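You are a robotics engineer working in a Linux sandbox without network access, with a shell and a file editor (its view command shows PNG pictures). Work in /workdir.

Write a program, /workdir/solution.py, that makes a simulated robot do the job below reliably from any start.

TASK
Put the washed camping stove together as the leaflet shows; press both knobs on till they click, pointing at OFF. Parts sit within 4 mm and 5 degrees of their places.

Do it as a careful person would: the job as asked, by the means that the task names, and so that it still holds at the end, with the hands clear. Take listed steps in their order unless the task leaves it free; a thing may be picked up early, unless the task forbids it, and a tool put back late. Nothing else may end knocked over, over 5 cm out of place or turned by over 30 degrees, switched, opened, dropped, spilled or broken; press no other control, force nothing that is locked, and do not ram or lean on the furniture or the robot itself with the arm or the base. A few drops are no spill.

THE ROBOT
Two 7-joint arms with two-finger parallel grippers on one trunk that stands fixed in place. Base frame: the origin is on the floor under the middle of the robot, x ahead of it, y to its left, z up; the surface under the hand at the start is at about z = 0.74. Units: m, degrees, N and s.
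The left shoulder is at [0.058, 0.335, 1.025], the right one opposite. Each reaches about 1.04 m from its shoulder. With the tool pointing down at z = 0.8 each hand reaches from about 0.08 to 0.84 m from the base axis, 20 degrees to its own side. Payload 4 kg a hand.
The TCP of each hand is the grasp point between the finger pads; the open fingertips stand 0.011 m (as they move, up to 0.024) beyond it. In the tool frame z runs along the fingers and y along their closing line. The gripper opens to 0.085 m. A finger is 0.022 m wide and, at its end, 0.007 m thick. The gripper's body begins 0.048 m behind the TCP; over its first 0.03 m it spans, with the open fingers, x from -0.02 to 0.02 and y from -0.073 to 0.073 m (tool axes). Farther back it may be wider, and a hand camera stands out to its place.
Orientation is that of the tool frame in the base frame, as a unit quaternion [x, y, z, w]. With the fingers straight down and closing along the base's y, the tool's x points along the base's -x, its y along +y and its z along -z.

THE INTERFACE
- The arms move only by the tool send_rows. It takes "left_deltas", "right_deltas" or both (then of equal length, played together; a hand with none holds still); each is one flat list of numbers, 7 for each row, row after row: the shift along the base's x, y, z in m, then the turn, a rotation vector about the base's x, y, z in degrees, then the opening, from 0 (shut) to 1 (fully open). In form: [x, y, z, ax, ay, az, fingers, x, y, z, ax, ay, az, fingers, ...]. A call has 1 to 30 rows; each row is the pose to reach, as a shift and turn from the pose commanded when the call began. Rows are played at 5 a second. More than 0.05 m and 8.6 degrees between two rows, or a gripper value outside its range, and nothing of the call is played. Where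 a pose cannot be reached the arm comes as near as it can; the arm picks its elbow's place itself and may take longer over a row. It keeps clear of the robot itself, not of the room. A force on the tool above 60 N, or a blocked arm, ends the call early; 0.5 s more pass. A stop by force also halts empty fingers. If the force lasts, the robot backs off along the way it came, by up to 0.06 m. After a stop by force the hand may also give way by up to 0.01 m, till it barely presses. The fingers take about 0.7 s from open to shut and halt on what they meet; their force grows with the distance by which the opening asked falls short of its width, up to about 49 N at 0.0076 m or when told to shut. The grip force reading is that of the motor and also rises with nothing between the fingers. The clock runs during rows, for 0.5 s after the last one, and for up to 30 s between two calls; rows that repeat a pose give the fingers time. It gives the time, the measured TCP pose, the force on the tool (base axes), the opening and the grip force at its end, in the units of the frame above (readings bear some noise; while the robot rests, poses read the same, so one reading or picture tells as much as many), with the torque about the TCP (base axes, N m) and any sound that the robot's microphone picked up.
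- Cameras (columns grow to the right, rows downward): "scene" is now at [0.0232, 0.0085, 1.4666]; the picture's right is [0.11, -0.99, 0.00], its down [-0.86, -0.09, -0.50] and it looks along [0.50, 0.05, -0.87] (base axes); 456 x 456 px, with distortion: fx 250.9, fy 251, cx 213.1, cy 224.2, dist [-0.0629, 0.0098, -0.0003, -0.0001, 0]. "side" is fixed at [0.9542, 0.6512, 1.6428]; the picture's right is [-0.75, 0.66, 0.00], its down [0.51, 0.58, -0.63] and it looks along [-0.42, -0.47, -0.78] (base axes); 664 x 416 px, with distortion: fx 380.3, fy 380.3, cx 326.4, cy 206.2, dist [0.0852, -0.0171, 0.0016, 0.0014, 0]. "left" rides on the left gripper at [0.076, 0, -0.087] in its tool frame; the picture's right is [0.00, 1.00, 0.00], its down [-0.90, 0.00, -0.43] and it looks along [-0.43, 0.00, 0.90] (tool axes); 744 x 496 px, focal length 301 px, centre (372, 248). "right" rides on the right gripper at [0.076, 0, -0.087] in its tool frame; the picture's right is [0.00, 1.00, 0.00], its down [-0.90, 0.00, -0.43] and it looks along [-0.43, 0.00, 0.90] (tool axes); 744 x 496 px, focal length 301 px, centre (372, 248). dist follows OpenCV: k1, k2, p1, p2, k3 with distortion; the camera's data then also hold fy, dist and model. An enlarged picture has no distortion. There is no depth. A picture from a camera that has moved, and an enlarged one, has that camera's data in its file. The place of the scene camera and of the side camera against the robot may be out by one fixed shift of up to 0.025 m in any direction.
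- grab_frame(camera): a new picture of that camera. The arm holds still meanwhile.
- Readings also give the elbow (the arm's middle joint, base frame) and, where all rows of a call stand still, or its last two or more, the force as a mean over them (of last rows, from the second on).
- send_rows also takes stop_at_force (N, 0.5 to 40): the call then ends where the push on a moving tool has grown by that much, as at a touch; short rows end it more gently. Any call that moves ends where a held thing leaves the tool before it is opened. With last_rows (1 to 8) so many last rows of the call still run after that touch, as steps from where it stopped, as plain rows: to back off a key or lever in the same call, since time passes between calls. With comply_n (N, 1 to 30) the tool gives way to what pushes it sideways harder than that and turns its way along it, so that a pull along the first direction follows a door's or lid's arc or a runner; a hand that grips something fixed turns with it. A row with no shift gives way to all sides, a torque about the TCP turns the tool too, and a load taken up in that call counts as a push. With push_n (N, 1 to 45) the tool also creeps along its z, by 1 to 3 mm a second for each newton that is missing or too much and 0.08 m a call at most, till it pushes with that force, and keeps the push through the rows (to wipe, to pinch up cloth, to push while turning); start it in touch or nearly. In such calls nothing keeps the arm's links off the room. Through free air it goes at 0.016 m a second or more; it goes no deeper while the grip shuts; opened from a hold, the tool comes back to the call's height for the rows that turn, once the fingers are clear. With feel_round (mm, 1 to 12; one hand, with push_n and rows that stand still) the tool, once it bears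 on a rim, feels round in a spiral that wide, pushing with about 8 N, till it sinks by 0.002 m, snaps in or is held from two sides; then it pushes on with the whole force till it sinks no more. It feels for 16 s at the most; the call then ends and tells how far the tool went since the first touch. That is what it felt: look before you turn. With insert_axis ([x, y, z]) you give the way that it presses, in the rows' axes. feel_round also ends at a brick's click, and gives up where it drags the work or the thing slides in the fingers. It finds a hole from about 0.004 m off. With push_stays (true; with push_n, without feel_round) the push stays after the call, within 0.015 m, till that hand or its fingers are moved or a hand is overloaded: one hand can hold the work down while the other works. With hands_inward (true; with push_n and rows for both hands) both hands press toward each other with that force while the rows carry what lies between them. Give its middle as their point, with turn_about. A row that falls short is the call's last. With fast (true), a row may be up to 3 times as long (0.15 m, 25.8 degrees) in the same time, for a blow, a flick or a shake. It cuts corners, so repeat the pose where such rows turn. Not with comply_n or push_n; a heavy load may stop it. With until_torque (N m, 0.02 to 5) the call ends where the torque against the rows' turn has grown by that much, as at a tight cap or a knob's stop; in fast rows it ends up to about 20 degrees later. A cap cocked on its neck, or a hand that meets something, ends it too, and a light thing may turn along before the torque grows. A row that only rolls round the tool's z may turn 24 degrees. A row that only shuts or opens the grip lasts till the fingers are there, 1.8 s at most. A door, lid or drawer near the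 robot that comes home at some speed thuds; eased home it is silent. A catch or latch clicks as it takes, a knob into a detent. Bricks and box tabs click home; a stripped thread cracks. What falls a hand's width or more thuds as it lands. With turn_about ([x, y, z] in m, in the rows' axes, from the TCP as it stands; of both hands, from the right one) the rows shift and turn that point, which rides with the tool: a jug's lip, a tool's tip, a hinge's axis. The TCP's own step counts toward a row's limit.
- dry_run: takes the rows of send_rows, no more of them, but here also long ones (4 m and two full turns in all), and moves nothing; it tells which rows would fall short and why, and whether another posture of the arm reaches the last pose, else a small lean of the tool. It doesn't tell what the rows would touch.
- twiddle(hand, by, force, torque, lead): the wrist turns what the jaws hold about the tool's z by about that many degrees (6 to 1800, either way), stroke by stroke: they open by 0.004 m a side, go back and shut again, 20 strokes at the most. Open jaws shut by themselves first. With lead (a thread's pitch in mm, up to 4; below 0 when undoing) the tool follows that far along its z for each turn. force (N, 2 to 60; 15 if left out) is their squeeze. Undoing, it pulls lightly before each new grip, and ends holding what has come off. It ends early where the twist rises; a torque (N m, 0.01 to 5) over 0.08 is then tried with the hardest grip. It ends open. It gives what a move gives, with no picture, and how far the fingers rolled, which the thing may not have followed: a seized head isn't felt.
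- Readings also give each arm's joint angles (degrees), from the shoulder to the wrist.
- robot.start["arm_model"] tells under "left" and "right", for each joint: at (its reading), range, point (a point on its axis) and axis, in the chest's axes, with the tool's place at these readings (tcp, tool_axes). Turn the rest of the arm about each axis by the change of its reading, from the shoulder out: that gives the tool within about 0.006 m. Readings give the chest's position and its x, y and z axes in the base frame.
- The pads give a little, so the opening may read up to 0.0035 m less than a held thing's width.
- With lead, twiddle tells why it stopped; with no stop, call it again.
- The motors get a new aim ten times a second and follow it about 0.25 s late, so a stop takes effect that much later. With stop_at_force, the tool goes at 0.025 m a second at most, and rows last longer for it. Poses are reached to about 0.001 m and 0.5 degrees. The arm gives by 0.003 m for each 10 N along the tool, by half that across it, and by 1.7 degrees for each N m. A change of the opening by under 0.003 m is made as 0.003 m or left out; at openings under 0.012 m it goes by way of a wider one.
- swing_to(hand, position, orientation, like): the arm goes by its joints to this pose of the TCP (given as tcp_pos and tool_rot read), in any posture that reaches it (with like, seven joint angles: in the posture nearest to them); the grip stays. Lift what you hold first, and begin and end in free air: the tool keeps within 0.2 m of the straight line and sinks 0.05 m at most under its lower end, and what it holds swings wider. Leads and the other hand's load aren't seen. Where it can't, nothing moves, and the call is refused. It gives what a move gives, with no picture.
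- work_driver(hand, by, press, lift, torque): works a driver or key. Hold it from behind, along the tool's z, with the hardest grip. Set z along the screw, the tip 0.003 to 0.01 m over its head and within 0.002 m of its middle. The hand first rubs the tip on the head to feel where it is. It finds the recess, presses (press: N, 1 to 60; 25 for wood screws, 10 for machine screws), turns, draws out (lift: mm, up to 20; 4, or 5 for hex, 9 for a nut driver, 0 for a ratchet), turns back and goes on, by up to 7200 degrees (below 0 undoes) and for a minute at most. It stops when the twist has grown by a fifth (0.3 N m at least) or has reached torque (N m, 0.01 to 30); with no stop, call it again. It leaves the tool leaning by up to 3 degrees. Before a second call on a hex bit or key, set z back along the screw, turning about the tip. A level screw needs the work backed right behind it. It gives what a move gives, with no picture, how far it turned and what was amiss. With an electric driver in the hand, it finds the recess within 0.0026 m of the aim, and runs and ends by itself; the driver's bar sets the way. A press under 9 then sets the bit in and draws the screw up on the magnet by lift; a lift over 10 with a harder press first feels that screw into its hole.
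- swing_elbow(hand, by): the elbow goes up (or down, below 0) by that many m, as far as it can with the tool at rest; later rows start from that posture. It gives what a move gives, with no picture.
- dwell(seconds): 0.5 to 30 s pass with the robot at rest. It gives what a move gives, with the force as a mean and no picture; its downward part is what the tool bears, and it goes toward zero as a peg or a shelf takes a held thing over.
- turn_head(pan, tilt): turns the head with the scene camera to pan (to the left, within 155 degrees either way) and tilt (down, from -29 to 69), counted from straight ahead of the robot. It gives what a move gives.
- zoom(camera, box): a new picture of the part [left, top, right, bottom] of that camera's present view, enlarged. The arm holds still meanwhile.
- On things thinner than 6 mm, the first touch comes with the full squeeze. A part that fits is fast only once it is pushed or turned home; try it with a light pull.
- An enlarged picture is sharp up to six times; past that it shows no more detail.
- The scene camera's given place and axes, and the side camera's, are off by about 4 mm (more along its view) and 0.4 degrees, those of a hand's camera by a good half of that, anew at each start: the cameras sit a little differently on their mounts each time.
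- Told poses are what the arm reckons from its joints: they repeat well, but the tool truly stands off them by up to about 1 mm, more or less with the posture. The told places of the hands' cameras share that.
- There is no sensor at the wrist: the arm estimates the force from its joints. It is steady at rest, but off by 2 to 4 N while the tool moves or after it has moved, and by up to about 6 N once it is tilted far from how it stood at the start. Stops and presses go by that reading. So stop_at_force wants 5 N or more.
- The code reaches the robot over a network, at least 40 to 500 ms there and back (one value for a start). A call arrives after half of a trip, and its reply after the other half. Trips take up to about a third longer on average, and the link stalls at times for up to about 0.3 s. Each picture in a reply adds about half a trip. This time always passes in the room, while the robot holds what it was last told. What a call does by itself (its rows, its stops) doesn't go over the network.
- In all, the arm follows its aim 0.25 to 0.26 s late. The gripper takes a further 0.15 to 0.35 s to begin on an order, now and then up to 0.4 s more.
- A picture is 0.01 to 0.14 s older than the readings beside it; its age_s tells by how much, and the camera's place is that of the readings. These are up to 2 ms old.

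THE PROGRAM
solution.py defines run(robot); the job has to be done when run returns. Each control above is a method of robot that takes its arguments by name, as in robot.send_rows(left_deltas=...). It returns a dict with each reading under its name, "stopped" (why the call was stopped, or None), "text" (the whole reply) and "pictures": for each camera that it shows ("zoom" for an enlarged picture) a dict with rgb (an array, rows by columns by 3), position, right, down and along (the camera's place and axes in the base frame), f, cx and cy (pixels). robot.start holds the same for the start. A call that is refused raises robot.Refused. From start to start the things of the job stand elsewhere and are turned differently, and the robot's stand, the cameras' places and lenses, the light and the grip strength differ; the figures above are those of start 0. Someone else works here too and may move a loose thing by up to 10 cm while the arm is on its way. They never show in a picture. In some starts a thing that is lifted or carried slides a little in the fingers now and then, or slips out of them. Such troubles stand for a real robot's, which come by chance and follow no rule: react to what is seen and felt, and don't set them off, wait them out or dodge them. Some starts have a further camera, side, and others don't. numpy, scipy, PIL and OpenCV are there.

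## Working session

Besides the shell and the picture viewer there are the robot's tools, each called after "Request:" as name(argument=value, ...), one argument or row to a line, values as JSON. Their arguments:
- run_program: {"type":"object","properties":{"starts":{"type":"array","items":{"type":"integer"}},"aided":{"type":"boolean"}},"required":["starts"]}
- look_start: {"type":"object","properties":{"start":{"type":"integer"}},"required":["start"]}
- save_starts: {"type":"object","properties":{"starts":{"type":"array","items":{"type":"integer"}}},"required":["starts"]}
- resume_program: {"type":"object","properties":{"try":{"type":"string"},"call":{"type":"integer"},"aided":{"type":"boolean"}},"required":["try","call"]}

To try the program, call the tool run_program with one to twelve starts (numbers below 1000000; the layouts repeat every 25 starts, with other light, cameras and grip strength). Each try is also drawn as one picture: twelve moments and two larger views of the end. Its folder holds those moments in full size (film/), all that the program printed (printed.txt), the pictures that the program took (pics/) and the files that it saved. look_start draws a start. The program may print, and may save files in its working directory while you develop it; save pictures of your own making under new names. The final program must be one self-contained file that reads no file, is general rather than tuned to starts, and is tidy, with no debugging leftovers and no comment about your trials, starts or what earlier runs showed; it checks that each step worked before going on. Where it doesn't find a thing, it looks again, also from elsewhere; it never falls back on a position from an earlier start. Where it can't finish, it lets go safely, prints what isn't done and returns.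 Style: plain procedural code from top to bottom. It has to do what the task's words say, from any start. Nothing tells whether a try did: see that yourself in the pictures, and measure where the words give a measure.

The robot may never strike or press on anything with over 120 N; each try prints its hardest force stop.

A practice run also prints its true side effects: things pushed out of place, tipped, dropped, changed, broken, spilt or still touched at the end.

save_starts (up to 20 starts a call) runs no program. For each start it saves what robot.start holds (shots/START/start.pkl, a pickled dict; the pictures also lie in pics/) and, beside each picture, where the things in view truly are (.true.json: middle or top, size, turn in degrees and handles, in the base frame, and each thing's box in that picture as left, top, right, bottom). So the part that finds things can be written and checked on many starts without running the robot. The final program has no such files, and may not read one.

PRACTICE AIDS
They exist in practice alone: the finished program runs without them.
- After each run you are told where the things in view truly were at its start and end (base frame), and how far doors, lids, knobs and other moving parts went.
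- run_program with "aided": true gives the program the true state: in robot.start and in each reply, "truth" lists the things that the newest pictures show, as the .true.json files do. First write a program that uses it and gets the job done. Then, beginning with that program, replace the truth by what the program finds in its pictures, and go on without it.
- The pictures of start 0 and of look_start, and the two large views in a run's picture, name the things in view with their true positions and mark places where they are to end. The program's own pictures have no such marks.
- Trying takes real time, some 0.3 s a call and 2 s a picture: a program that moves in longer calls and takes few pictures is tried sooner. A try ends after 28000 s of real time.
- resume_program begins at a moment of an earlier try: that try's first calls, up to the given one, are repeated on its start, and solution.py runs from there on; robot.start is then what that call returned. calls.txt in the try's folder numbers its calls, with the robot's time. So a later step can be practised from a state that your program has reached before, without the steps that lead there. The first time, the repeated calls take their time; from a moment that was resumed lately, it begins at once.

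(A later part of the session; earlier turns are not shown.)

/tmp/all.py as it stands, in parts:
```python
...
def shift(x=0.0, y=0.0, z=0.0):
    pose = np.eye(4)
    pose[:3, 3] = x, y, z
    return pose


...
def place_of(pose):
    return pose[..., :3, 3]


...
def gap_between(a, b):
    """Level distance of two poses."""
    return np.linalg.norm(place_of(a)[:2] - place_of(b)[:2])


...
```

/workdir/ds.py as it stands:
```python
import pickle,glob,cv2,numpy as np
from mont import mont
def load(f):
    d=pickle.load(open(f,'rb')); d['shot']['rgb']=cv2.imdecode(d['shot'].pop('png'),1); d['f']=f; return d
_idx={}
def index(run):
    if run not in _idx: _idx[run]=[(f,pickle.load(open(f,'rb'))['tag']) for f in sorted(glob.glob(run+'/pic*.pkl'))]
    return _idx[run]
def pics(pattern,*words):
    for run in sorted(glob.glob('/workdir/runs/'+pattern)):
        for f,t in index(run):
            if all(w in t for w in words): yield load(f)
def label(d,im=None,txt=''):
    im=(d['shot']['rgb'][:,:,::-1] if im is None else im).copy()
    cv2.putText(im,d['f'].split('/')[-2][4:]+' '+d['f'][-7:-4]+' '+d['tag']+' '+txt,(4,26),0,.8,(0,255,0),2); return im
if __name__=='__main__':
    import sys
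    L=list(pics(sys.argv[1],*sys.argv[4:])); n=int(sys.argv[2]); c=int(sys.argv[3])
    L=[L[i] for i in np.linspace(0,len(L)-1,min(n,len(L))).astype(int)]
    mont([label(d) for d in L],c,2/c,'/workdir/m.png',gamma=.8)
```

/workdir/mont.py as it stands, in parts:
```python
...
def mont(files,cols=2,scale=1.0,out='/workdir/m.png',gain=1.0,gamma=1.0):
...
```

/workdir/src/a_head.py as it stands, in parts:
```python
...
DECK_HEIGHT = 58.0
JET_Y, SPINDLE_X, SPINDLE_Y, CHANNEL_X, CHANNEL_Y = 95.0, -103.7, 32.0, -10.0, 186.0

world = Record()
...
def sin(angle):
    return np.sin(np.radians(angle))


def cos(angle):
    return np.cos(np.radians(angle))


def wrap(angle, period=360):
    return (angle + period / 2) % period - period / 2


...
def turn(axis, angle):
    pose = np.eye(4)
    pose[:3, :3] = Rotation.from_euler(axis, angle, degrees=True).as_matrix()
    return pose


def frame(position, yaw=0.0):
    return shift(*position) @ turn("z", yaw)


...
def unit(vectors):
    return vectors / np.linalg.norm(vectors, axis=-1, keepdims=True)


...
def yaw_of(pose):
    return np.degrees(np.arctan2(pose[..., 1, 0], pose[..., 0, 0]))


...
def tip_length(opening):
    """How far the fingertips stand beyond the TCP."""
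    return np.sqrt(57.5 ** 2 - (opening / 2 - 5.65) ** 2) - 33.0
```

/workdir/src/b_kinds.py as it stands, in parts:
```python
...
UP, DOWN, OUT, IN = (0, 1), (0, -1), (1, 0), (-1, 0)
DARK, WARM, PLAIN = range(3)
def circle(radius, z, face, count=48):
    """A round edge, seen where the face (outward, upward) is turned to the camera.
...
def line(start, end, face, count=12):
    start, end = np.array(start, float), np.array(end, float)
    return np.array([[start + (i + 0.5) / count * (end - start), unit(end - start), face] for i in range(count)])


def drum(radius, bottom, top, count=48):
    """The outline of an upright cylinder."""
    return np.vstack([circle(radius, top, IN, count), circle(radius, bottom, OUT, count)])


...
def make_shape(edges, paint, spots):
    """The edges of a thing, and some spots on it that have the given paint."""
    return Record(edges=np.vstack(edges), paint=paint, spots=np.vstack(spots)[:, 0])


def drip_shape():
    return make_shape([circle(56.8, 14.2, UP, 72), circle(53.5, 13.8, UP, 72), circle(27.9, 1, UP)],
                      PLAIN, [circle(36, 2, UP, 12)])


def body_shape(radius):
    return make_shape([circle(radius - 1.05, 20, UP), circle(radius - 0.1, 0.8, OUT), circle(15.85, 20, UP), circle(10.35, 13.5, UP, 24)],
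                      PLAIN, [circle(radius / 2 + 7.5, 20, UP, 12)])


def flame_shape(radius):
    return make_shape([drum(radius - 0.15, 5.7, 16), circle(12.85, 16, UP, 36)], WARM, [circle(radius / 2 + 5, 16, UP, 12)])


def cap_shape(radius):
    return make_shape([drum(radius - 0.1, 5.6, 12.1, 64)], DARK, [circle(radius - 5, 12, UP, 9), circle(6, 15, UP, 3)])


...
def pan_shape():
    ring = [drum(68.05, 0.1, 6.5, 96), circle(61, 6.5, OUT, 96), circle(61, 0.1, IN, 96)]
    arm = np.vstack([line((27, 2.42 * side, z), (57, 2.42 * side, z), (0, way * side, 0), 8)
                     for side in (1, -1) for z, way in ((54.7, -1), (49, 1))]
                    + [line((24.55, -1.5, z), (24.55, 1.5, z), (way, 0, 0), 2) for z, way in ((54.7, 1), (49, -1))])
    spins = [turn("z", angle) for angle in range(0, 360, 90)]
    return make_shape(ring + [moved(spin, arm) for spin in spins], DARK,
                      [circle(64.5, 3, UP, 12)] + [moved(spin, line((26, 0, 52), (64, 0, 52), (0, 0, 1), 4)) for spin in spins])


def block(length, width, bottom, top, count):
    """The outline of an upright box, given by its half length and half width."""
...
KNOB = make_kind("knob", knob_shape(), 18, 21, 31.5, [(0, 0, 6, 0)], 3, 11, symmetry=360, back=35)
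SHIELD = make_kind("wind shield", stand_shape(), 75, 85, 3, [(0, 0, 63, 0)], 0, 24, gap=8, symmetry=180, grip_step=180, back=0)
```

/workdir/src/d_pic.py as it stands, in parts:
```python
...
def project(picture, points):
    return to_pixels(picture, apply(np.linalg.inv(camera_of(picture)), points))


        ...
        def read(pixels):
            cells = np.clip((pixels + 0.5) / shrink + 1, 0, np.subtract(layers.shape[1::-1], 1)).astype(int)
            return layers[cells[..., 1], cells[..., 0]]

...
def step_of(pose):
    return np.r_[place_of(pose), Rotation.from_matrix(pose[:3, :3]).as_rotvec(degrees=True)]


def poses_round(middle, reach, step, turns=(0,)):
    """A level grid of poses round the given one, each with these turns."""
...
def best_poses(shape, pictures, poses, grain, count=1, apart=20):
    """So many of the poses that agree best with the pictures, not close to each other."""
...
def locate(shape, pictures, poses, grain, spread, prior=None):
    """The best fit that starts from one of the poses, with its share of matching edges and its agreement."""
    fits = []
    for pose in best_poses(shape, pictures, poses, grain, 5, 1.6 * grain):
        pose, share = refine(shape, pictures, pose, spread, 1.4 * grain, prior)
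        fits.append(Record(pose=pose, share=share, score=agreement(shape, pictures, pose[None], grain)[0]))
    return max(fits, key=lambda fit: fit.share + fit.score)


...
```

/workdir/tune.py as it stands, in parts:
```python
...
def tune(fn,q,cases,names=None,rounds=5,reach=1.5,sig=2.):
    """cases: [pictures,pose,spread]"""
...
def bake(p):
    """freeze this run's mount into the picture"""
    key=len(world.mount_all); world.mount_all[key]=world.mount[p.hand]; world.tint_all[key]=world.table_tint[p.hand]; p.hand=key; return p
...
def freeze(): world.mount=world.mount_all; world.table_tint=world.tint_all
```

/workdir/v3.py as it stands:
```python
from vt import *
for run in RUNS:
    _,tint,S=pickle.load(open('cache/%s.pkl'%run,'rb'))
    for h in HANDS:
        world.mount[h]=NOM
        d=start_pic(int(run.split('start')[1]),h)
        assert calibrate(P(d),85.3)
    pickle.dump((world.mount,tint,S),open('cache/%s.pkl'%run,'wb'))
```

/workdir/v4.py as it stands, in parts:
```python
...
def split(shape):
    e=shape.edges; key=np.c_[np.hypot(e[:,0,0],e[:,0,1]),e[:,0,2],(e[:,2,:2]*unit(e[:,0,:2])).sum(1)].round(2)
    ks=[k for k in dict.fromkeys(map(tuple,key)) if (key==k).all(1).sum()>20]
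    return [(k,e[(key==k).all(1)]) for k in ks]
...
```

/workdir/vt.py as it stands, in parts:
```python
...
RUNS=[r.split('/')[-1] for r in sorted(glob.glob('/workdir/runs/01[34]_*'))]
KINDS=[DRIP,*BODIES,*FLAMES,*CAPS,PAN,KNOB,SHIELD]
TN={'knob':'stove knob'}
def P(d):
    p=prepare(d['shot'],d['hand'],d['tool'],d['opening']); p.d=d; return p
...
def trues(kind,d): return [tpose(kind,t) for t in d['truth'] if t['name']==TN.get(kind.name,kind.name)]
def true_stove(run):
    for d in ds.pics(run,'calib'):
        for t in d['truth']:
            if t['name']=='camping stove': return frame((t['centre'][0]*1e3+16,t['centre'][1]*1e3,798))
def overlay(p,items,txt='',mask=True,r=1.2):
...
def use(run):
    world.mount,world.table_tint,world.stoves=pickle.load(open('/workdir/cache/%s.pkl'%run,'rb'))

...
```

View /workdir/m.png

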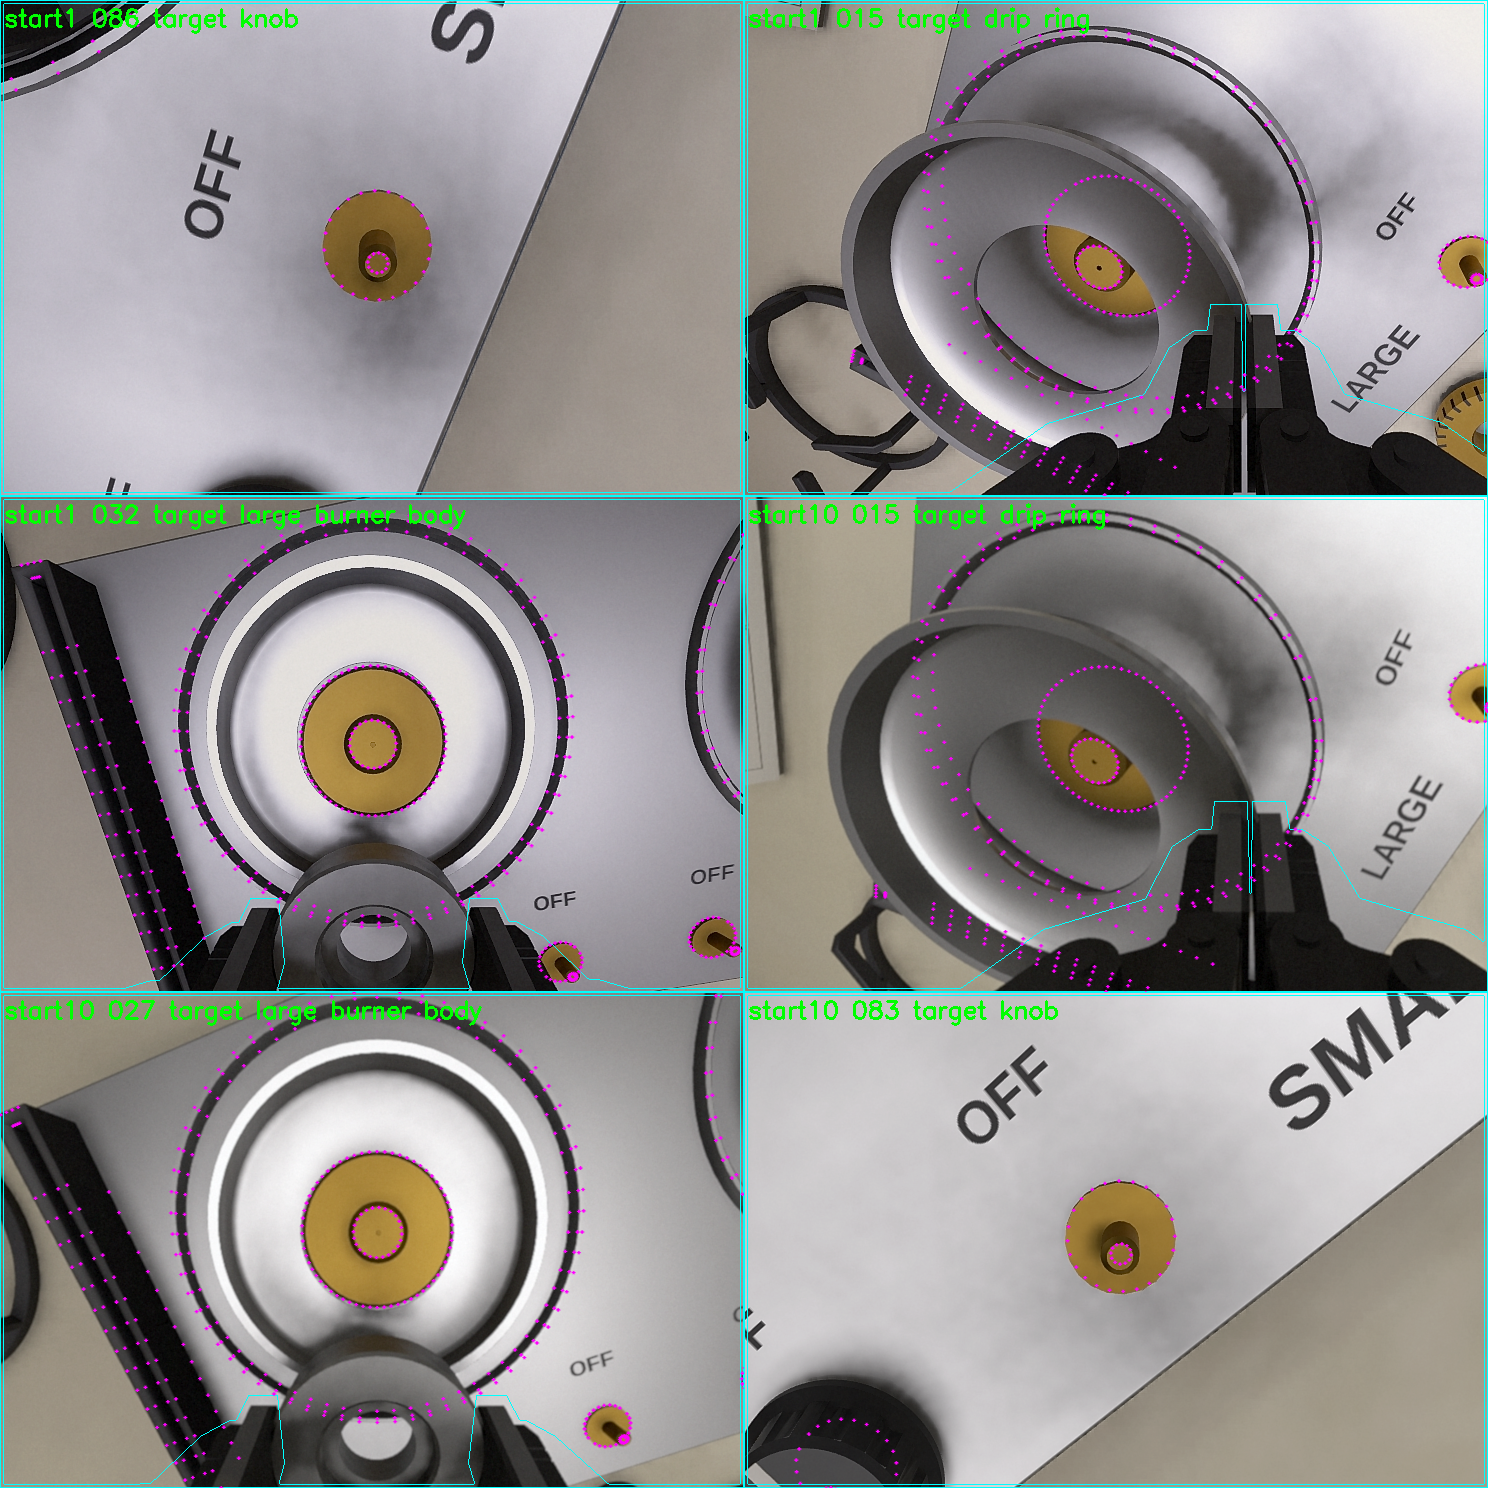

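```bash
cd /workdir; python3 - <<'E'
s=open('src/b_kinds.py').read()
s=s.replace("[circle(56.8, 14.2, UP, 72), circle(53.5, 13.8, UP, 72), circle(27.9, 1, UP)]","[circle(56.7, 14.3, UP, 72), circle(53.55, 13.8, UP, 72), circle(27.9, 1, UP)]")
s=s.replace("circle(radius - 0.1, 0.8, OUT), circle(15.85, 20, UP), circle(10.35, 13.5, UP, 24)]","circle(radius - 0.1, 1, OUT), circle(15.9, 20, UP), circle(10.4, 13.5, UP, 24)]")
s=s.replace("drum(radius - 0.15, 5.7, 16), circle(12.85,","drum(radius - 0.1, 5.6, 16), circle(12.9,").replace("drum(radius - 0.1, 5.6, 12.1, 64)","drum(radius, 5.6, 12.1, 64)")
s=s.replace("drum(68.05, 0.1, 6.5, 96), circle(61, 6.5, OUT, 96), circle(61, 0.1, IN, 96)","drum(68.05, 0, 6.9, 96), circle(61, 6.9, OUT, 96), circle(61, 0, IN, 96)").replace("2.42 * side","2.5 * side")
open('src/b_kinds.py','w').write(s)
E
cat > v7.py <<'E'
from tune import *
def jet(q): return make_shape([circle(q[0],5,UP,64),circle(q[1],q[2],UP,32),circle(q[3],q[4],IN,32)],WARM,[circle(17,5,UP,8)])
def spin(q): return make_shape([drum(q[0],q[1],2,36),circle(q[2],q[3],UP,16),circle(q[4],q[5],IN,16)],WARM,[circle(6,2,UP,8)])
def knob(q): return make_shape([circle(q[0],21,UP),circle(q[1],q[2],OUT),circle(q[3],q[4],IN)]+[line((2,q[5]*s,q[7]),(12,q[5]*s,q[7]),(0,0,1),10) for s in (1,-1)]+[line((x,-1,q[7]),(x,1,q[7]),(0,0,1),3) for x in (q[6],q[8])],DARK,[circle(10,21,UP,12)])
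def stand(q):
    l,w,top,sw,sh,sl,cx,cz=q
    sheet=[line((-50,sw*s,sh),(50,sw*s,sh),(0,-s,.05),16) for s in (1,-1)]+[line((sl*k,-1.5*s*0,32),(sl*k,0,60),(0,s,-.2),5) for k in (1,-1) for s in (1,-1)]+[line((cx*k+2*k,0,83),((cx+85-cz-2)*k,0,cz+2),(0,s,-.3),5) for k in (1,-1) for s in (1,-1)]
    return make_shape([block(l,w,-4,top,20)]+sheet,WARM,[circle(10,21,UP,12)])
J=[];S=[];K=[];W=[]
for run in RUNS:
    use(run); T=true_stove(run)
    for w,L,off in (('target large burner body',J,(0,95)),('target small burner body',J,(0,-95)),('target knob',S,(-104,32))):
        for d in ds.pics(run,w):
            p=P(d); c=[T@shift(off[0],off[1]*s) for s in (1,-1)]; c=min(c,key=lambda c:np.linalg.norm(project(p,place_of(c)[None])-(372,248)))
            sh=jet([25.5,8,18,9.6,16.4]) if L is J else spin([9,0,2.05,14,3,13])
            f=locate(sh,[p],poses_round(c,4,.7),.7,(3,3,.01,0,0,0)); L.append([[bake(p)],f.pose,(2,2,.4,0,0,0)])
    for w in ('low knob','lifted knob','low wind','cruise wind'):
        for d in ds.pics(run,w):
            kind=KNOB if 'knob' in w else SHIELD
            t=trues(kind,d)
            if not t: continue
            t=min(t,key=lambda t:gap_between(t,d['tool']))
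            if gap_between(t,d['tool'])>20: continue
            if 'lifted' not in w: t[2,3]=740 if kind is KNOB else 744
            (K if kind is KNOB else W).append([[bake(P(d))],t,(2,2,.4 if 'lifted' not in w else 2,0,0,3)])
    for t in trues(SHIELD,next(ds.pics(run,'survey')))+trues(SHIELD,list(ds.pics(run,'survey'))[3]):
        t[2,3]=744
        for d in list(ds.pics(run,'survey'))[2:]:
            p=P(d); u=project(p,place_of(t)[None])[0]
            if 60<u[0]<680 and 60<u[1]<230: W.append([[bake(p)],t,(1,1,.4,0,0,1)])
freeze()
qj=tune(jet,[25.5,8,18,9.6,16.4],J,reach=.6,rounds=3); qs=tune(spin,[9,0,2.05,14,3,13],S,reach=.5,rounds=3); qk=tune(knob,[14.05,18,0,15.5,19.5,1.5,0,21,13.5],K,reach=.9,rounds=4); qw=tune(stand,[84,18,26,1.5,85,75,57,67],W,reach=2,rounds=4)
ims=[overlay(L[i][0][0],[(fn(q),L[i][1])]) for fn,q,L,i in ((jet,qj,J,5),(spin,qs,S,7),(knob,qk,K,9),(knob,qk,K,14),(stand,qw,W,0),(stand,qw,W,10))]
mont(ims,2,1)
E
python3 v7.py
```

```text
share 1.00 min 0.98 [25.48  8.04 18.25  9.86 16.36]
share 1.00 min 0.98 [25.47  8.04 18.3   9.88 16.35]
share 1.00 min 0.98 [25.47  8.04 18.32  9.88 16.34]
sd [0.02 0.03 0.39 0.05 0.49]
share 1.00 min 0.97 [ 8.94 -0.15  2.01 14.05  2.98 13.02]
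share 1.00 min 0.97 [ 8.94 -0.14  2.01 14.05  2.97 13.02]
share 1.00 min 0.97 [ 8.93 -0.14  2.01 14.05  2.97 13.03]
sd [0.03 0.51 0.02 0.25 0.07 0.48]
share 0.94 min 0.88 [14.08 17.89 -0.46 15.51 19.29  1.43  0.82 21.04 14.09]
share 0.99 min 0.95 [14.08 17.88 -0.5  15.52 19.26  1.43  0.97 21.03 14.1 ]
share 0.99 min 0.96 [14.06 17.88 -0.46 15.52 19.28  1.42  0.98 21.05 14.1 ]
share 0.99 min 0.96 [14.05 17.89 -0.38 15.51 19.31  1.42  0.98 21.08 14.09]
sd [0.02 0.05 0.15 0.04 0.07 0.02 0.05 0.07 0.05]
share 0.88 min 0.65 [84.21 18.18 24.64  1.29 84.62 75.01 56.89 67.  ]
share 0.91 min 0.65 [84.22 18.22 24.47  1.2  84.64 74.96 56.94 67.  ]
share 0.90 min 0.65 [84.21 18.22 24.46  1.17 84.65 74.93 56.98 67.  ]
share 0.91 min 0.65 [84.21 18.22 24.44  1.16 84.64 74.91 56.99 67.  ]
sd [0.09 0.03 0.25 0.02 0.24 0.11 0.22 2.  ]
```

View /workdir/m.png

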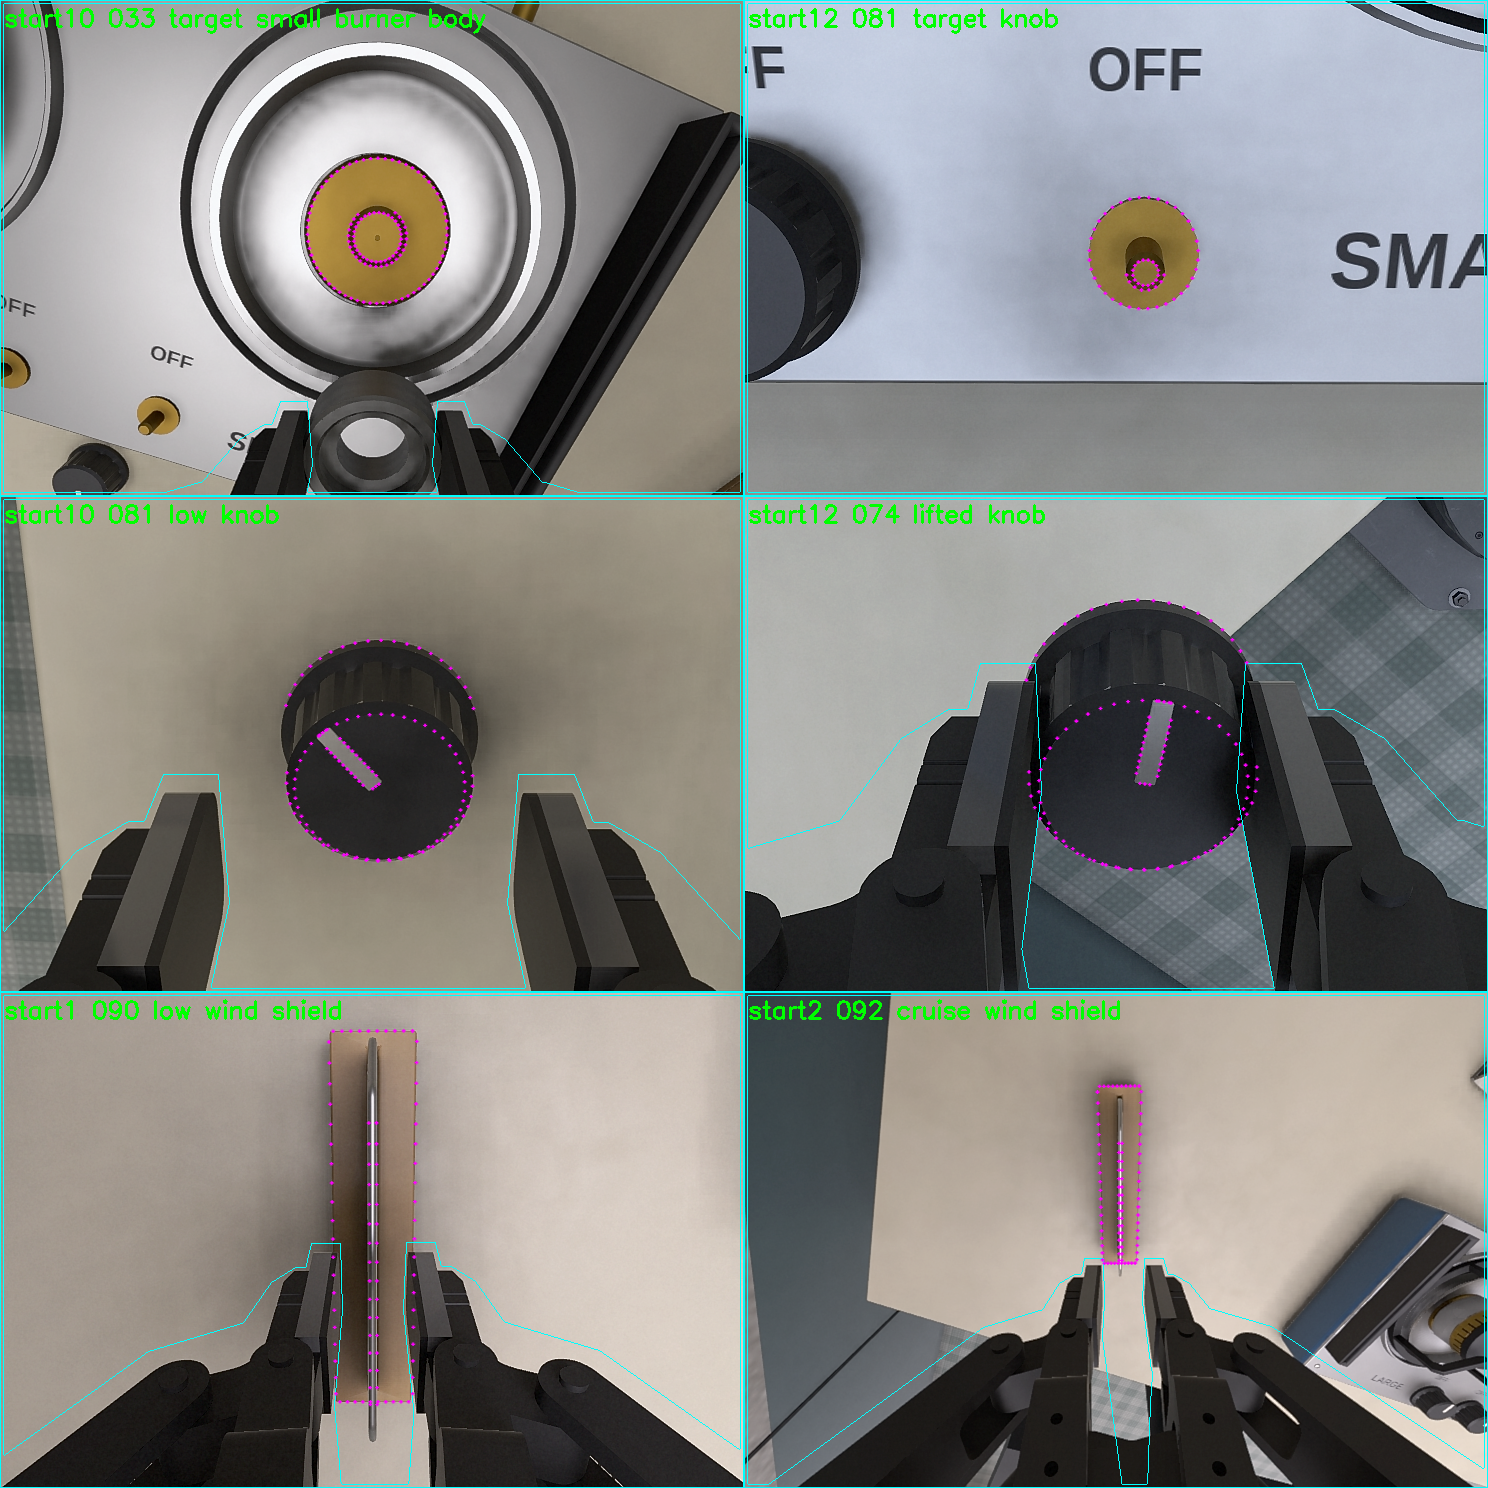

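```bash
cd /workdir; sed -i 's/95.0, -103.7, 32.0, -10.0, 186.0/95.0, -104.0, 32.0, -10.0, 186.3/' src/a_head.py; cat > src/b_kinds.py <<'E'
# ---------------------------------------------------------------- what the things look like

UP, OUT, IN = (0, 1), (1, 0), (-1, 0)
DARK, WARM, PLAIN = range(3)


def circle(radius, z, face=UP, count=48):
    """A round edge, seen where the face (outward, upward) is turned to the camera.

    Each row holds a point, the edge's direction there and the face's normal.
    """
    angle = (np.arange(count) + 0.5) * 360 / count
    out, up = np.c_[cos(angle), sin(angle), 0 * angle], np.array([0, 0, 1])
    return np.stack([radius * out + z * up, np.cross(up, out), face[0] * out + face[1] * up], axis=1)


def line(start, end, count, face=(0, 0, 1)):
    start, end = np.array(start, float), np.array(end, float)
    return np.array([[start + (i + 0.5) / count * (end - start), unit(end - start), face] for i in range(count)])


def drum(radius, bottom, top, count=48):
    """The outline of an upright cylinder."""
    return np.vstack([circle(radius, top, IN, count), circle(radius, bottom, OUT, count)])


def block(length, width, bottom, top):
    """The outline of an upright box, given by its half length and half width."""
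    edges = []
    for side in (1, -1):
        for z, way in ((top, -side), (bottom, side)):
            edges += [line((-length, width * side, z), (length, width * side, z), 20, (0, way, 0)),
                      line((length * side, -width, z), (length * side, width, z), 10, (way, 0, 0))]
    return np.vstack(edges)


def moved(pose, edges):
    edges = edges @ pose[:3, :3].T
    edges[:, 0] += place_of(pose)
    return edges


def make_shape(edges, paint, spots):
    """The edges of a thing, and some spots on it that have the given paint."""
    return Record(edges=np.vstack(edges), paint=paint, spots=np.vstack(spots)[:, 0])


def drip_shape():
    return make_shape([circle(56.7, 14.3, UP, 72), circle(53.55, 13.8, UP, 72), circle(27.9, 1)], PLAIN, [circle(36, 2, UP, 12)])


def body_shape(radius):
    return make_shape([circle(radius - 1.05, 20), circle(radius - 0.1, 1, OUT), circle(15.9, 20), circle(10.4, 13.5, UP, 24)],
                      PLAIN, [circle(radius / 2 + 7.5, 20, UP, 12)])


def flame_shape(radius):
    return make_shape([drum(radius - 0.1, 5.6, 16), circle(12.9, 16, UP, 36)], WARM, [circle(radius / 2 + 5, 16, UP, 12)])


def cap_shape(radius):
    return make_shape([drum(radius, 5.6, 12.1, 64)], DARK, [circle(radius - 5, 12, UP, 9), circle(6, 15, UP, 3)])


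def knob_shape():
    return make_shape([circle(14.05, 21, UP, 24), circle(17.9, -0.3, OUT), circle(15.5, 19.3, IN)], DARK, [circle(10, 21, UP, 12)])


def pointer_shape():
    edges = [line((2, 1.42 * side, 21), (12.5, 1.42 * side, 21), 16) for side in (1, -1)]
    return make_shape(edges + [line((1, -1, 21), (1, 1, 21), 4)], PLAIN, [line((3, 0, 21), (13, 0, 21), 6)])


def pan_shape():
    return make_shape([drum(68.05, 0, 6.9, 96), circle(61, 6.9, OUT, 96), circle(61, 0, IN, 96)], DARK, [circle(64.5, 3, UP, 24)])


def arms_shape():
    arm = np.vstack([line((27, 2.5 * side, z), (57, 2.5 * side, z), 8, (0, way * side, 0))
                     for side in (1, -1) for z, way in ((54.7, -1), (49, 1))]
                    + [line((24.5, -1.5, z), (24.5, 1.5, z), 2, (way, 0, 0)) for z, way in ((54.7, 1), (49, -1))])
    spins = [turn("z", angle) for angle in range(0, 360, 90)]
    return make_shape([moved(spin, arm) for spin in spins], DARK, [moved(spin, line((26, 0, 52), (64, 0, 52), 4)) for spin in spins])


def stand_shape():
    """The wooden stand, in the frame of the shield that stands in it."""
    return make_shape([block(84.2, 18.2, -4, 24.5)], WARM, [line((-80, y, 24), (80, y, 24), 6) for y in (-11, 11)])


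def jet_shape():
    return make_shape([circle(25.5, 5, UP, 64), circle(8.05, 18.2, UP, 32), circle(9.9, 16.3, IN, 32)], WARM, [circle(17, 5, UP, 12)])


def spindle_shape():
    return make_shape([drum(8.95, 0, 2, 36), circle(2, 14, UP, 16), circle(3, 13, IN, 16)], WARM, [circle(6.5, 2, UP, 8)])


def channel_shape():
    sides = [line((-76, y * side, z), (76, y * side, z), 24, face) for side in (1, -1)
             for y, z, face in ((5.7, 22.2, (0, -side, 0)), (2.4, 22.2, (0, 0, 1)), (5.7, -0.4, (0, side, 0)))]
    ends = [line((x * side, -y, z), (x * side, y, z), 8, face) for side in (1, -1)
            for x, y, z, face in ((80.3, 5, 22.2, (-side, 0, 0)), (76.4, 1.5, 22.2, (0, 0, 1)), (80.3, 5, -0.4, (side, 0, 0)))]
    return make_shape(sides + ends, DARK, [line((-76, 0, 22), (76, 0, 22), 12)])


def stove_shape():
    jets = [shift(0, JET_Y * side) for side in (1, -1)]
    spindles = [shift(SPINDLE_X, SPINDLE_Y * side) for side in (1, -1)]
    jet = np.vstack([drum(26.9, 0.3, 3.6, 64), circle(8, 17.6, UP, 24), circle(71.3, 4.6)])
    return make_shape([moved(pose, jet) for pose in jets] + [moved(pose, drum(8.8, -0.5, 1.9, 24)) for pose in spindles],
                      WARM, [moved(pose, circle(17, 5, UP, 8)) for pose in jets])


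def finger_shape(opening):
    """The two pads as the hand's camera sees them, in the tool frame."""
    ends = [((-11, 0, -28), (-11, 0, -7)), ((-6, 0, 0), (6, 0, 0)), ((9.56, 1, -1.44), (9.56, 6, -1.44)),
            ((11, 6.5, -34), (11, 6.5, -6)), ((11, 1.43, -34), (11, 1.43, -6)), ((11, 2, -37.5), (11, 6, -37.5)),
            ((0, 0, -25), (0, 0, -4))]
    ends = np.add(ends, (0, opening / 2, tip_length(opening)))
    pads = [[line(*pair * (1, side, 1), 10, (1, 0, 0)) for pair in ends] for side in (1, -1)]
    return make_shape(pads[0][:-1] + pads[1][:-1], DARK, [pad[-1] for pad in pads])


def make_kind(name, count, outline, radius, height, width, holds, seat, entry, marks=None, gap=6, symmetry=10, grip_step=10):
    """A kind of part.

    outline, marks: the shapes that show its place and its turn; width: what the fingers span when they hold it;
    holds: where the fingertips take it (x, y, z, roll); seat: its height above the deck when it is on; entry: how far
    it sinks from first meeting the stove; gap: the room left beside each finger; symmetry, grip_step: the steps in
    which it may be turned on its seat and in the hand.
    """
    kind = Record(**locals())
    kind.shape = Record(**{**vars(outline), "edges": np.vstack([outline.edges, marks.edges])}) if marks else outline
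    return kind


SIZES = (("large", 28), ("small", 20))
DRIP = make_kind("drip ring", 2, drip_shape(), 57, 14, 4, [(0, 52.8, 7, -9), (0, -52.8, 7, 9)], 0, 14, gap=5)
BODIES = [make_kind(size + " burner body", 1, body_shape(r), r, 20, 2 * r, [(0, 0, 6, 0)], 5, 13) for size, r in SIZES]
FLAMES = [make_kind(size + " flame ring", 1, flame_shape(r + 1), r + 1, 16, 2 * r + 2, [(0, 0, 6.5, 0)], 19, 6) for size, r in SIZES]
CAPS = [make_kind(size + " burner cap", 1, cap_shape(r + 2), r + 2, 15, 2 * r + 4, [(0, 0, 6, 0)], 29, 6) for size, r in SIZES]
PAN = make_kind("pan support", 2, pan_shape(), 68.5, 56, 4.5, [(-50, 0, 38, 0)], 0, 15, arms_shape(), 8, 90, 90)
KNOB = make_kind("knob", 2, knob_shape(), 18, 21, 31.5, [(0, 0, 6, 0)], 3, 11, pointer_shape(), symmetry=360)
SHIELD = make_kind("wind shield", 2, stand_shape(), 75, 85, 3, [(0, 0, 63, 0)], 0, 24, None, 8, 180, 180)
KINDS = [DRIP, *BODIES, *FLAMES, *CAPS, PAN, KNOB, SHIELD]
STOVE, JET, SPINDLE, CHANNEL = stove_shape(), jet_shape(), spindle_shape(), channel_shape()


E
python3 - <<'E'
s=open('/workdir/src/d_pic.py').read()
s=s.replace("    for pose in best_poses(shape, pictures, poses, grain, 5, 1.6 * grain):","    for pose in best_poses(shape, pictures, poses, grain, 4, 1.6 * grain):")
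s+='''def pin_down(kind, pictures, pose, reach, grain, rise=0.4, tilt=0.0):
    """The fit of a part that stands within this reach of the pose."""
    spread = (reach, reach, rise, tilt, tilt, 10 if kind is SHIELD else 0)
    turns = np.arange(-6, 6.1, 1.5) if kind is SHIELD else (0,)
    fit = locate(kind.outline, pictures, poses_round(pose, reach, grain, turns), grain, spread)
    if kind.marks:
        turns = wrap(np.arange(0, kind.symmetry, kind.symmetry / 72), kind.symmetry)
        turned = best_poses(kind.marks, pictures, poses_round(fit.pose, 0, 1, turns), grain)[0]
        fit = locate(kind.shape, pictures, turned[None], grain, (*spread[:5], 10))
    return fit


def on_stove(poses, margin=0.0):
    x, y, _ = np.moveaxis(place_of(np.linalg.inv(world.stove) @ poses), -1, 0)
    return (np.abs(x + 23) < 106 + margin) & (np.abs(y) < 195 + margin)


def candidates(kind, pictures, middle, reach, count):
    """The best fits of such a part standing on the table within this reach of the middle."""
    middle = frame((*place_of(middle)[:2], world.table + (4 if kind is SHIELD else 0)))
    grain, turns = (6, range(0, 180, 6)) if kind is SHIELD else (3, (0,))
    poses = poses_round(middle, reach, grain, turns)
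    poses = best_poses(kind.outline, pictures, poses[~on_stove(poses, 10)], grain, count, kind.radius)
    return [pin_down(kind, pictures, pose, 5, 1.5) for pose in poses]


def find_stove(pictures):
    middle = frame((700, 0, world.table + DECK_HEIGHT))
    pose = best_poses(STOVE, pictures, poses_round(middle, (200, 250), 4, range(-12, 13, 2)), 4)[0]
    return locate(STOVE, pictures, poses_round(pose, 5, 1.5, (-1, 0, 1)), 1.5, (5, 5, 3, 0, 0, 3))


'''
open('/workdir/src/d_pic.py','w').write(s)
s=open('/workdir/vt.py').read().replace("KINDS=[DRIP,*BODIES,*FLAMES,*CAPS,PAN,KNOB,SHIELD]\n","")
open('/workdir/vt.py','w').write(s)
E
cat > v8.py <<'E'
from vt import *
for run in RUNS[int(sys.argv[1])::2]:
    use(run); t0=time.time()
    D=list(ds.pics(run,'survey')); L=[P(d) for d in D]
    f=find_stove(L); world.stove=f.pose; 
    try: T=true_stove(run); e=step_of(np.linalg.inv(T)@f.pose)[[0,1,2,5]]
    except Exception: e=None
    print(run,'stove',e,'%.2f %.2f'%(f.share,f.score))
    out=[]
    for kind in KINDS:
        T=[t for d in D for t in trues(kind,d)]
        good=[];bad=[]
        for f in candidates(kind,L,frame((690,0,0)),(330,720),kind.count+2):
            t=min(T,key=lambda t:gap_between(t,f.pose)); g=gap_between(t,f.pose)
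            if g<6: good.append('%.2f/%.2f'%(f.share,f.score)+('(!%.0f)'%g if g>2.5 else '')+('(!yaw%.0f)'%wrap(yaw_of(t)-yaw_of(f.pose),kind.symmetry) if kind.symmetry>10 and abs(wrap(yaw_of(t)-yaw_of(f.pose),kind.symmetry))>4 else ''))
            else: bad.append((f.share+f.score,'%.2f/%.2f'%(f.share,f.score)))
        out.append(''.join(w[0] for w in kind.name.split())+(' MISS ' if len(good)<kind.count else ' ')+' '.join(good)+' ['+max(bad)[1]+']')
    print('   ',' | '.join(out),'%.0fs'%(time.time()-t0),flush=True)
E
python3 v3.py; (python3 v8.py 0 > /tmp/o0 2>&1 & python3 v8.py 1 > /tmp/o1 2>&1; wait); cat /tmp/o0 /tmp/o1
```

```text
013_start1 stove [ 0.21 -0.02 -0.17  0.15] 0.93 0.88
    dr 0.98/0.91 0.93/0.68 [0.42/0.41] | lbb 0.97/0.84 [0.53/0.57] | sbb 0.80/0.82 [0.59/0.51] | lfr 0.90/0.69 [0.47/0.62] | sfr 0.89/0.90 [0.45/0.35] | lbc 0.92/0.95 [0.62/0.35] | sbc 1.00/0.98 [0.65/0.49] | ps 0.95/0.84 0.86/0.67 [0.53/0.19] | k 0.90/0.75 0.89/0.69 [0.53/0.49] | ws MISS 0.99/0.64 [0.75/0.67] 45s
014_start10 stove [ 1.04  0.56 -3.3   0.39] 0.89 0.88
    dr 0.98/0.96 0.91/0.75 [0.44/0.47] | lbb 0.96/0.86 [0.63/0.52] | sbb 0.89/0.87 [0.54/0.61] | lfr 0.67/0.71(!3) [0.52/0.49] | sfr 0.71/0.48 [0.39/0.40] | lbc 1.00/0.97 [0.58/0.50] | sbc 0.96/0.97(!4) [0.81/0.70] | ps 0.95/0.84 0.93/0.79 [0.45/0.22] | k 0.69/0.49(!3)(!yaw-14) 0.71/0.55(!3)(!yaw-15) [0.73/0.46] | ws 0.87/0.76(!3) 0.98/0.76 [1.00/0.22] 44s
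014_start14 stove [ 0.29  0.05 -0.11 -0.08] 0.94 0.84
    dr 0.83/0.88 0.86/0.56 [0.38/0.46] | lbb 0.90/0.87 [0.58/0.57] | sbb 0.80/0.84 [0.55/0.67] | lfr 1.00/0.81 [0.72/0.64] | sfr 0.95/0.90 [0.39/0.44] | lbc 1.00/0.97 [0.64/0.44] | sbc 1.00/0.97 [0.60/0.52] | ps 0.95/0.86 0.85/0.72 [0.51/0.23] | k MISS 0.94/0.70 [0.78/0.30] | ws MISS 0.98/0.86 [0.63/0.56] 43s
014_start17 stove [-0.02 -0.5  -2.9   0.09] 0.94 0.88
    dr 0.93/0.90 0.94/0.76 [0.39/0.44] | lbb 0.84/0.70 [0.69/0.65] | sbb 0.88/0.83 [0.52/0.43] | lfr 0.70/0.74(!4) [0.48/0.46] | sfr 0.80/0.79 [0.34/0.46] | lbc 1.00/0.97 [0.56/0.42] | sbc 1.00/0.97 [0.69/0.65] | ps 0.96/0.85 0.92/0.78 [0.60/0.20] | k 0.93/0.79 0.93/0.77(!yaw-4) [0.65/0.60] | ws MISS 0.96/0.67 [0.48/0.55] 43s
014_start19 stove [ 0.82 -0.14 -1.05 -0.03] 0.93 0.85
    dr 0.94/0.90 0.85/0.85 [0.41/0.43] | lbb 0.97/0.89 [0.75/0.66] | sbb 0.94/0.87 [0.54/0.54] | lfr 0.88/0.83 [0.49/0.56] | sfr 0.82/0.87 [0.52/0.36] | lbc 1.00/0.98 [0.61/0.38] | sbc 1.00/0.98 [0.63/0.55] | ps 0.97/0.84 0.94/0.81 [0.44/0.21] | k 0.91/0.80 0.90/0.77 [0.53/0.43] | ws MISS 0.96/0.83 [0.56/0.53] 44s
014_start5 stove [-0.5   0.79 -1.78 -0.04] 0.90 0.87
    dr 1.00/0.95 0.90/0.92 [0.45/0.31] | lbb 0.82/0.75 [0.70/0.49] | sbb 0.83/0.84 [0.55/0.45] | lfr 0.85/0.86 [0.50/0.41] | sfr 0.78/0.73(!4) [0.43/0.41] | lbc 1.00/0.97 [0.66/0.22] | sbc 1.00/0.97 [0.82/0.67] | ps 0.97/0.86 0.92/0.79 [0.63/0.24] | k 0.89/0.80(!3) 0.91/0.80 [0.62/0.55] | ws 0.95/0.83 0.70/0.53(!4) [0.60/0.11] 42s
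013_start2 stove [ 1.25 -0.65  1.67 -0.01] 0.94 0.87
    dr 0.97/0.95 0.89/0.87 [0.46/0.40] | lbb 0.94/0.85 [0.59/0.57] | sbb 0.83/0.73(!4) [0.51/0.55] | lfr 0.89/0.81 [0.52/0.60] | sfr 0.95/0.87 [0.49/0.42] | lbc 1.00/0.98 [0.55/0.52] | sbc 1.00/0.98 [0.73/0.56] | ps 0.97/0.85 0.98/0.89 [0.45/0.10] | k 0.98/0.84 0.98/0.86 [0.71/0.58] | ws 0.72/0.65 0.73/0.63 [0.56/0.23] 43s
014_start12 stove [ 0.04 -0.64 -0.6  -0.  ] 0.93 0.89
    dr 1.00/0.94 0.93/0.82 [0.42/0.37] | lbb 0.99/0.88 [0.59/0.54] | sbb 0.80/0.84 [0.63/0.47] | lfr 0.83/0.82 [0.49/0.56] | sfr 0.85/0.84 [0.50/0.43] | lbc 1.00/0.97 [0.56/0.48] | sbc 1.00/0.98 [0.68/0.51] | ps 0.98/0.87 0.93/0.79 [0.55/0.19] | k 0.93/0.80 0.94/0.69 [0.75/0.32] | ws 0.96/0.92 0.70/0.65 [0.60/0.30] 44s
014_start15 stove [ 0.46 -0.38 -0.86 -0.16] 0.93 0.83
    dr 0.84/0.87 0.75/0.59 [0.47/0.41] | lbb 0.97/0.89 [0.76/0.75] | sbb 0.96/0.85 [0.52/0.54] | lfr 0.99/0.84 [0.63/0.66] | sfr 0.97/0.91 [0.45/0.40] | lbc 0.99/0.98 [0.57/0.44] | sbc 1.00/0.98 [0.59/0.55] | ps 0.93/0.84(!3) 0.85/0.74 [0.43/0.18] | k 0.96/0.81 0.95/0.79 [0.54/0.46] | ws MISS 0.99/0.60 [0.68/0.51] 43s
014_start18 stove [ 0.36  0.1  -0.28 -0.14] 0.95 0.88
    dr MISS 0.87/0.71 [0.55/0.55] | lbb 0.81/0.69 [0.70/0.57] | sbb 0.89/0.85 [0.50/0.42] | lfr 0.93/0.84 [0.51/0.51] | sfr 0.89/0.82 [0.54/0.38] | lbc 1.00/0.98 [0.55/0.32] | sbc 1.00/0.98 [0.68/0.46] | ps 0.98/0.88 0.92/0.72 [0.55/0.23] | k 0.98/0.83 0.95/0.71 [0.57/0.48] | ws MISS 0.80/0.73(!4) [0.79/0.72] 43s
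014_start3 stove [ 1.25  0.57  0.7  -0.02] 0.94 0.89
    dr 0.85/0.89 0.85/0.65 [0.37/0.42] | lbb 0.92/0.87 [0.72/0.62] | sbb 0.92/0.85 [0.54/0.59] | lfr 0.96/0.90 [0.70/0.74] | sfr 1.00/0.72 [0.56/0.47] | lbc 1.00/0.97 [0.58/0.43] | sbc 1.00/0.98 [0.70/0.64] | ps 0.95/0.87 0.84/0.71 [0.43/0.22] | k 0.98/0.81 0.97/0.81 [0.66/0.51] | ws MISS 1.00/0.75 [0.73/0.64] 46s
014_start8 stove [ 0.66 -2.14 -1.51 -0.13] 0.88 0.83
    dr 0.98/0.92 0.94/0.83 [0.42/0.33] | lbb 0.94/0.72 [0.61/0.52] | sbb 0.88/0.88 [0.56/0.48] | lfr 0.91/0.81 [0.77/0.20] | sfr 0.90/0.79 [0.47/0.39] | lbc 0.89/0.96 [0.64/0.41] | sbc 0.82/0.91 [0.66/0.54] | ps 0.97/0.84 0.91/0.77(!3) [0.58/0.21] | k 0.97/0.83 0.99/0.83 [0.62/0.50] | ws 0.95/0.81 0.69/0.60 [0.94/0.23] 42s
```

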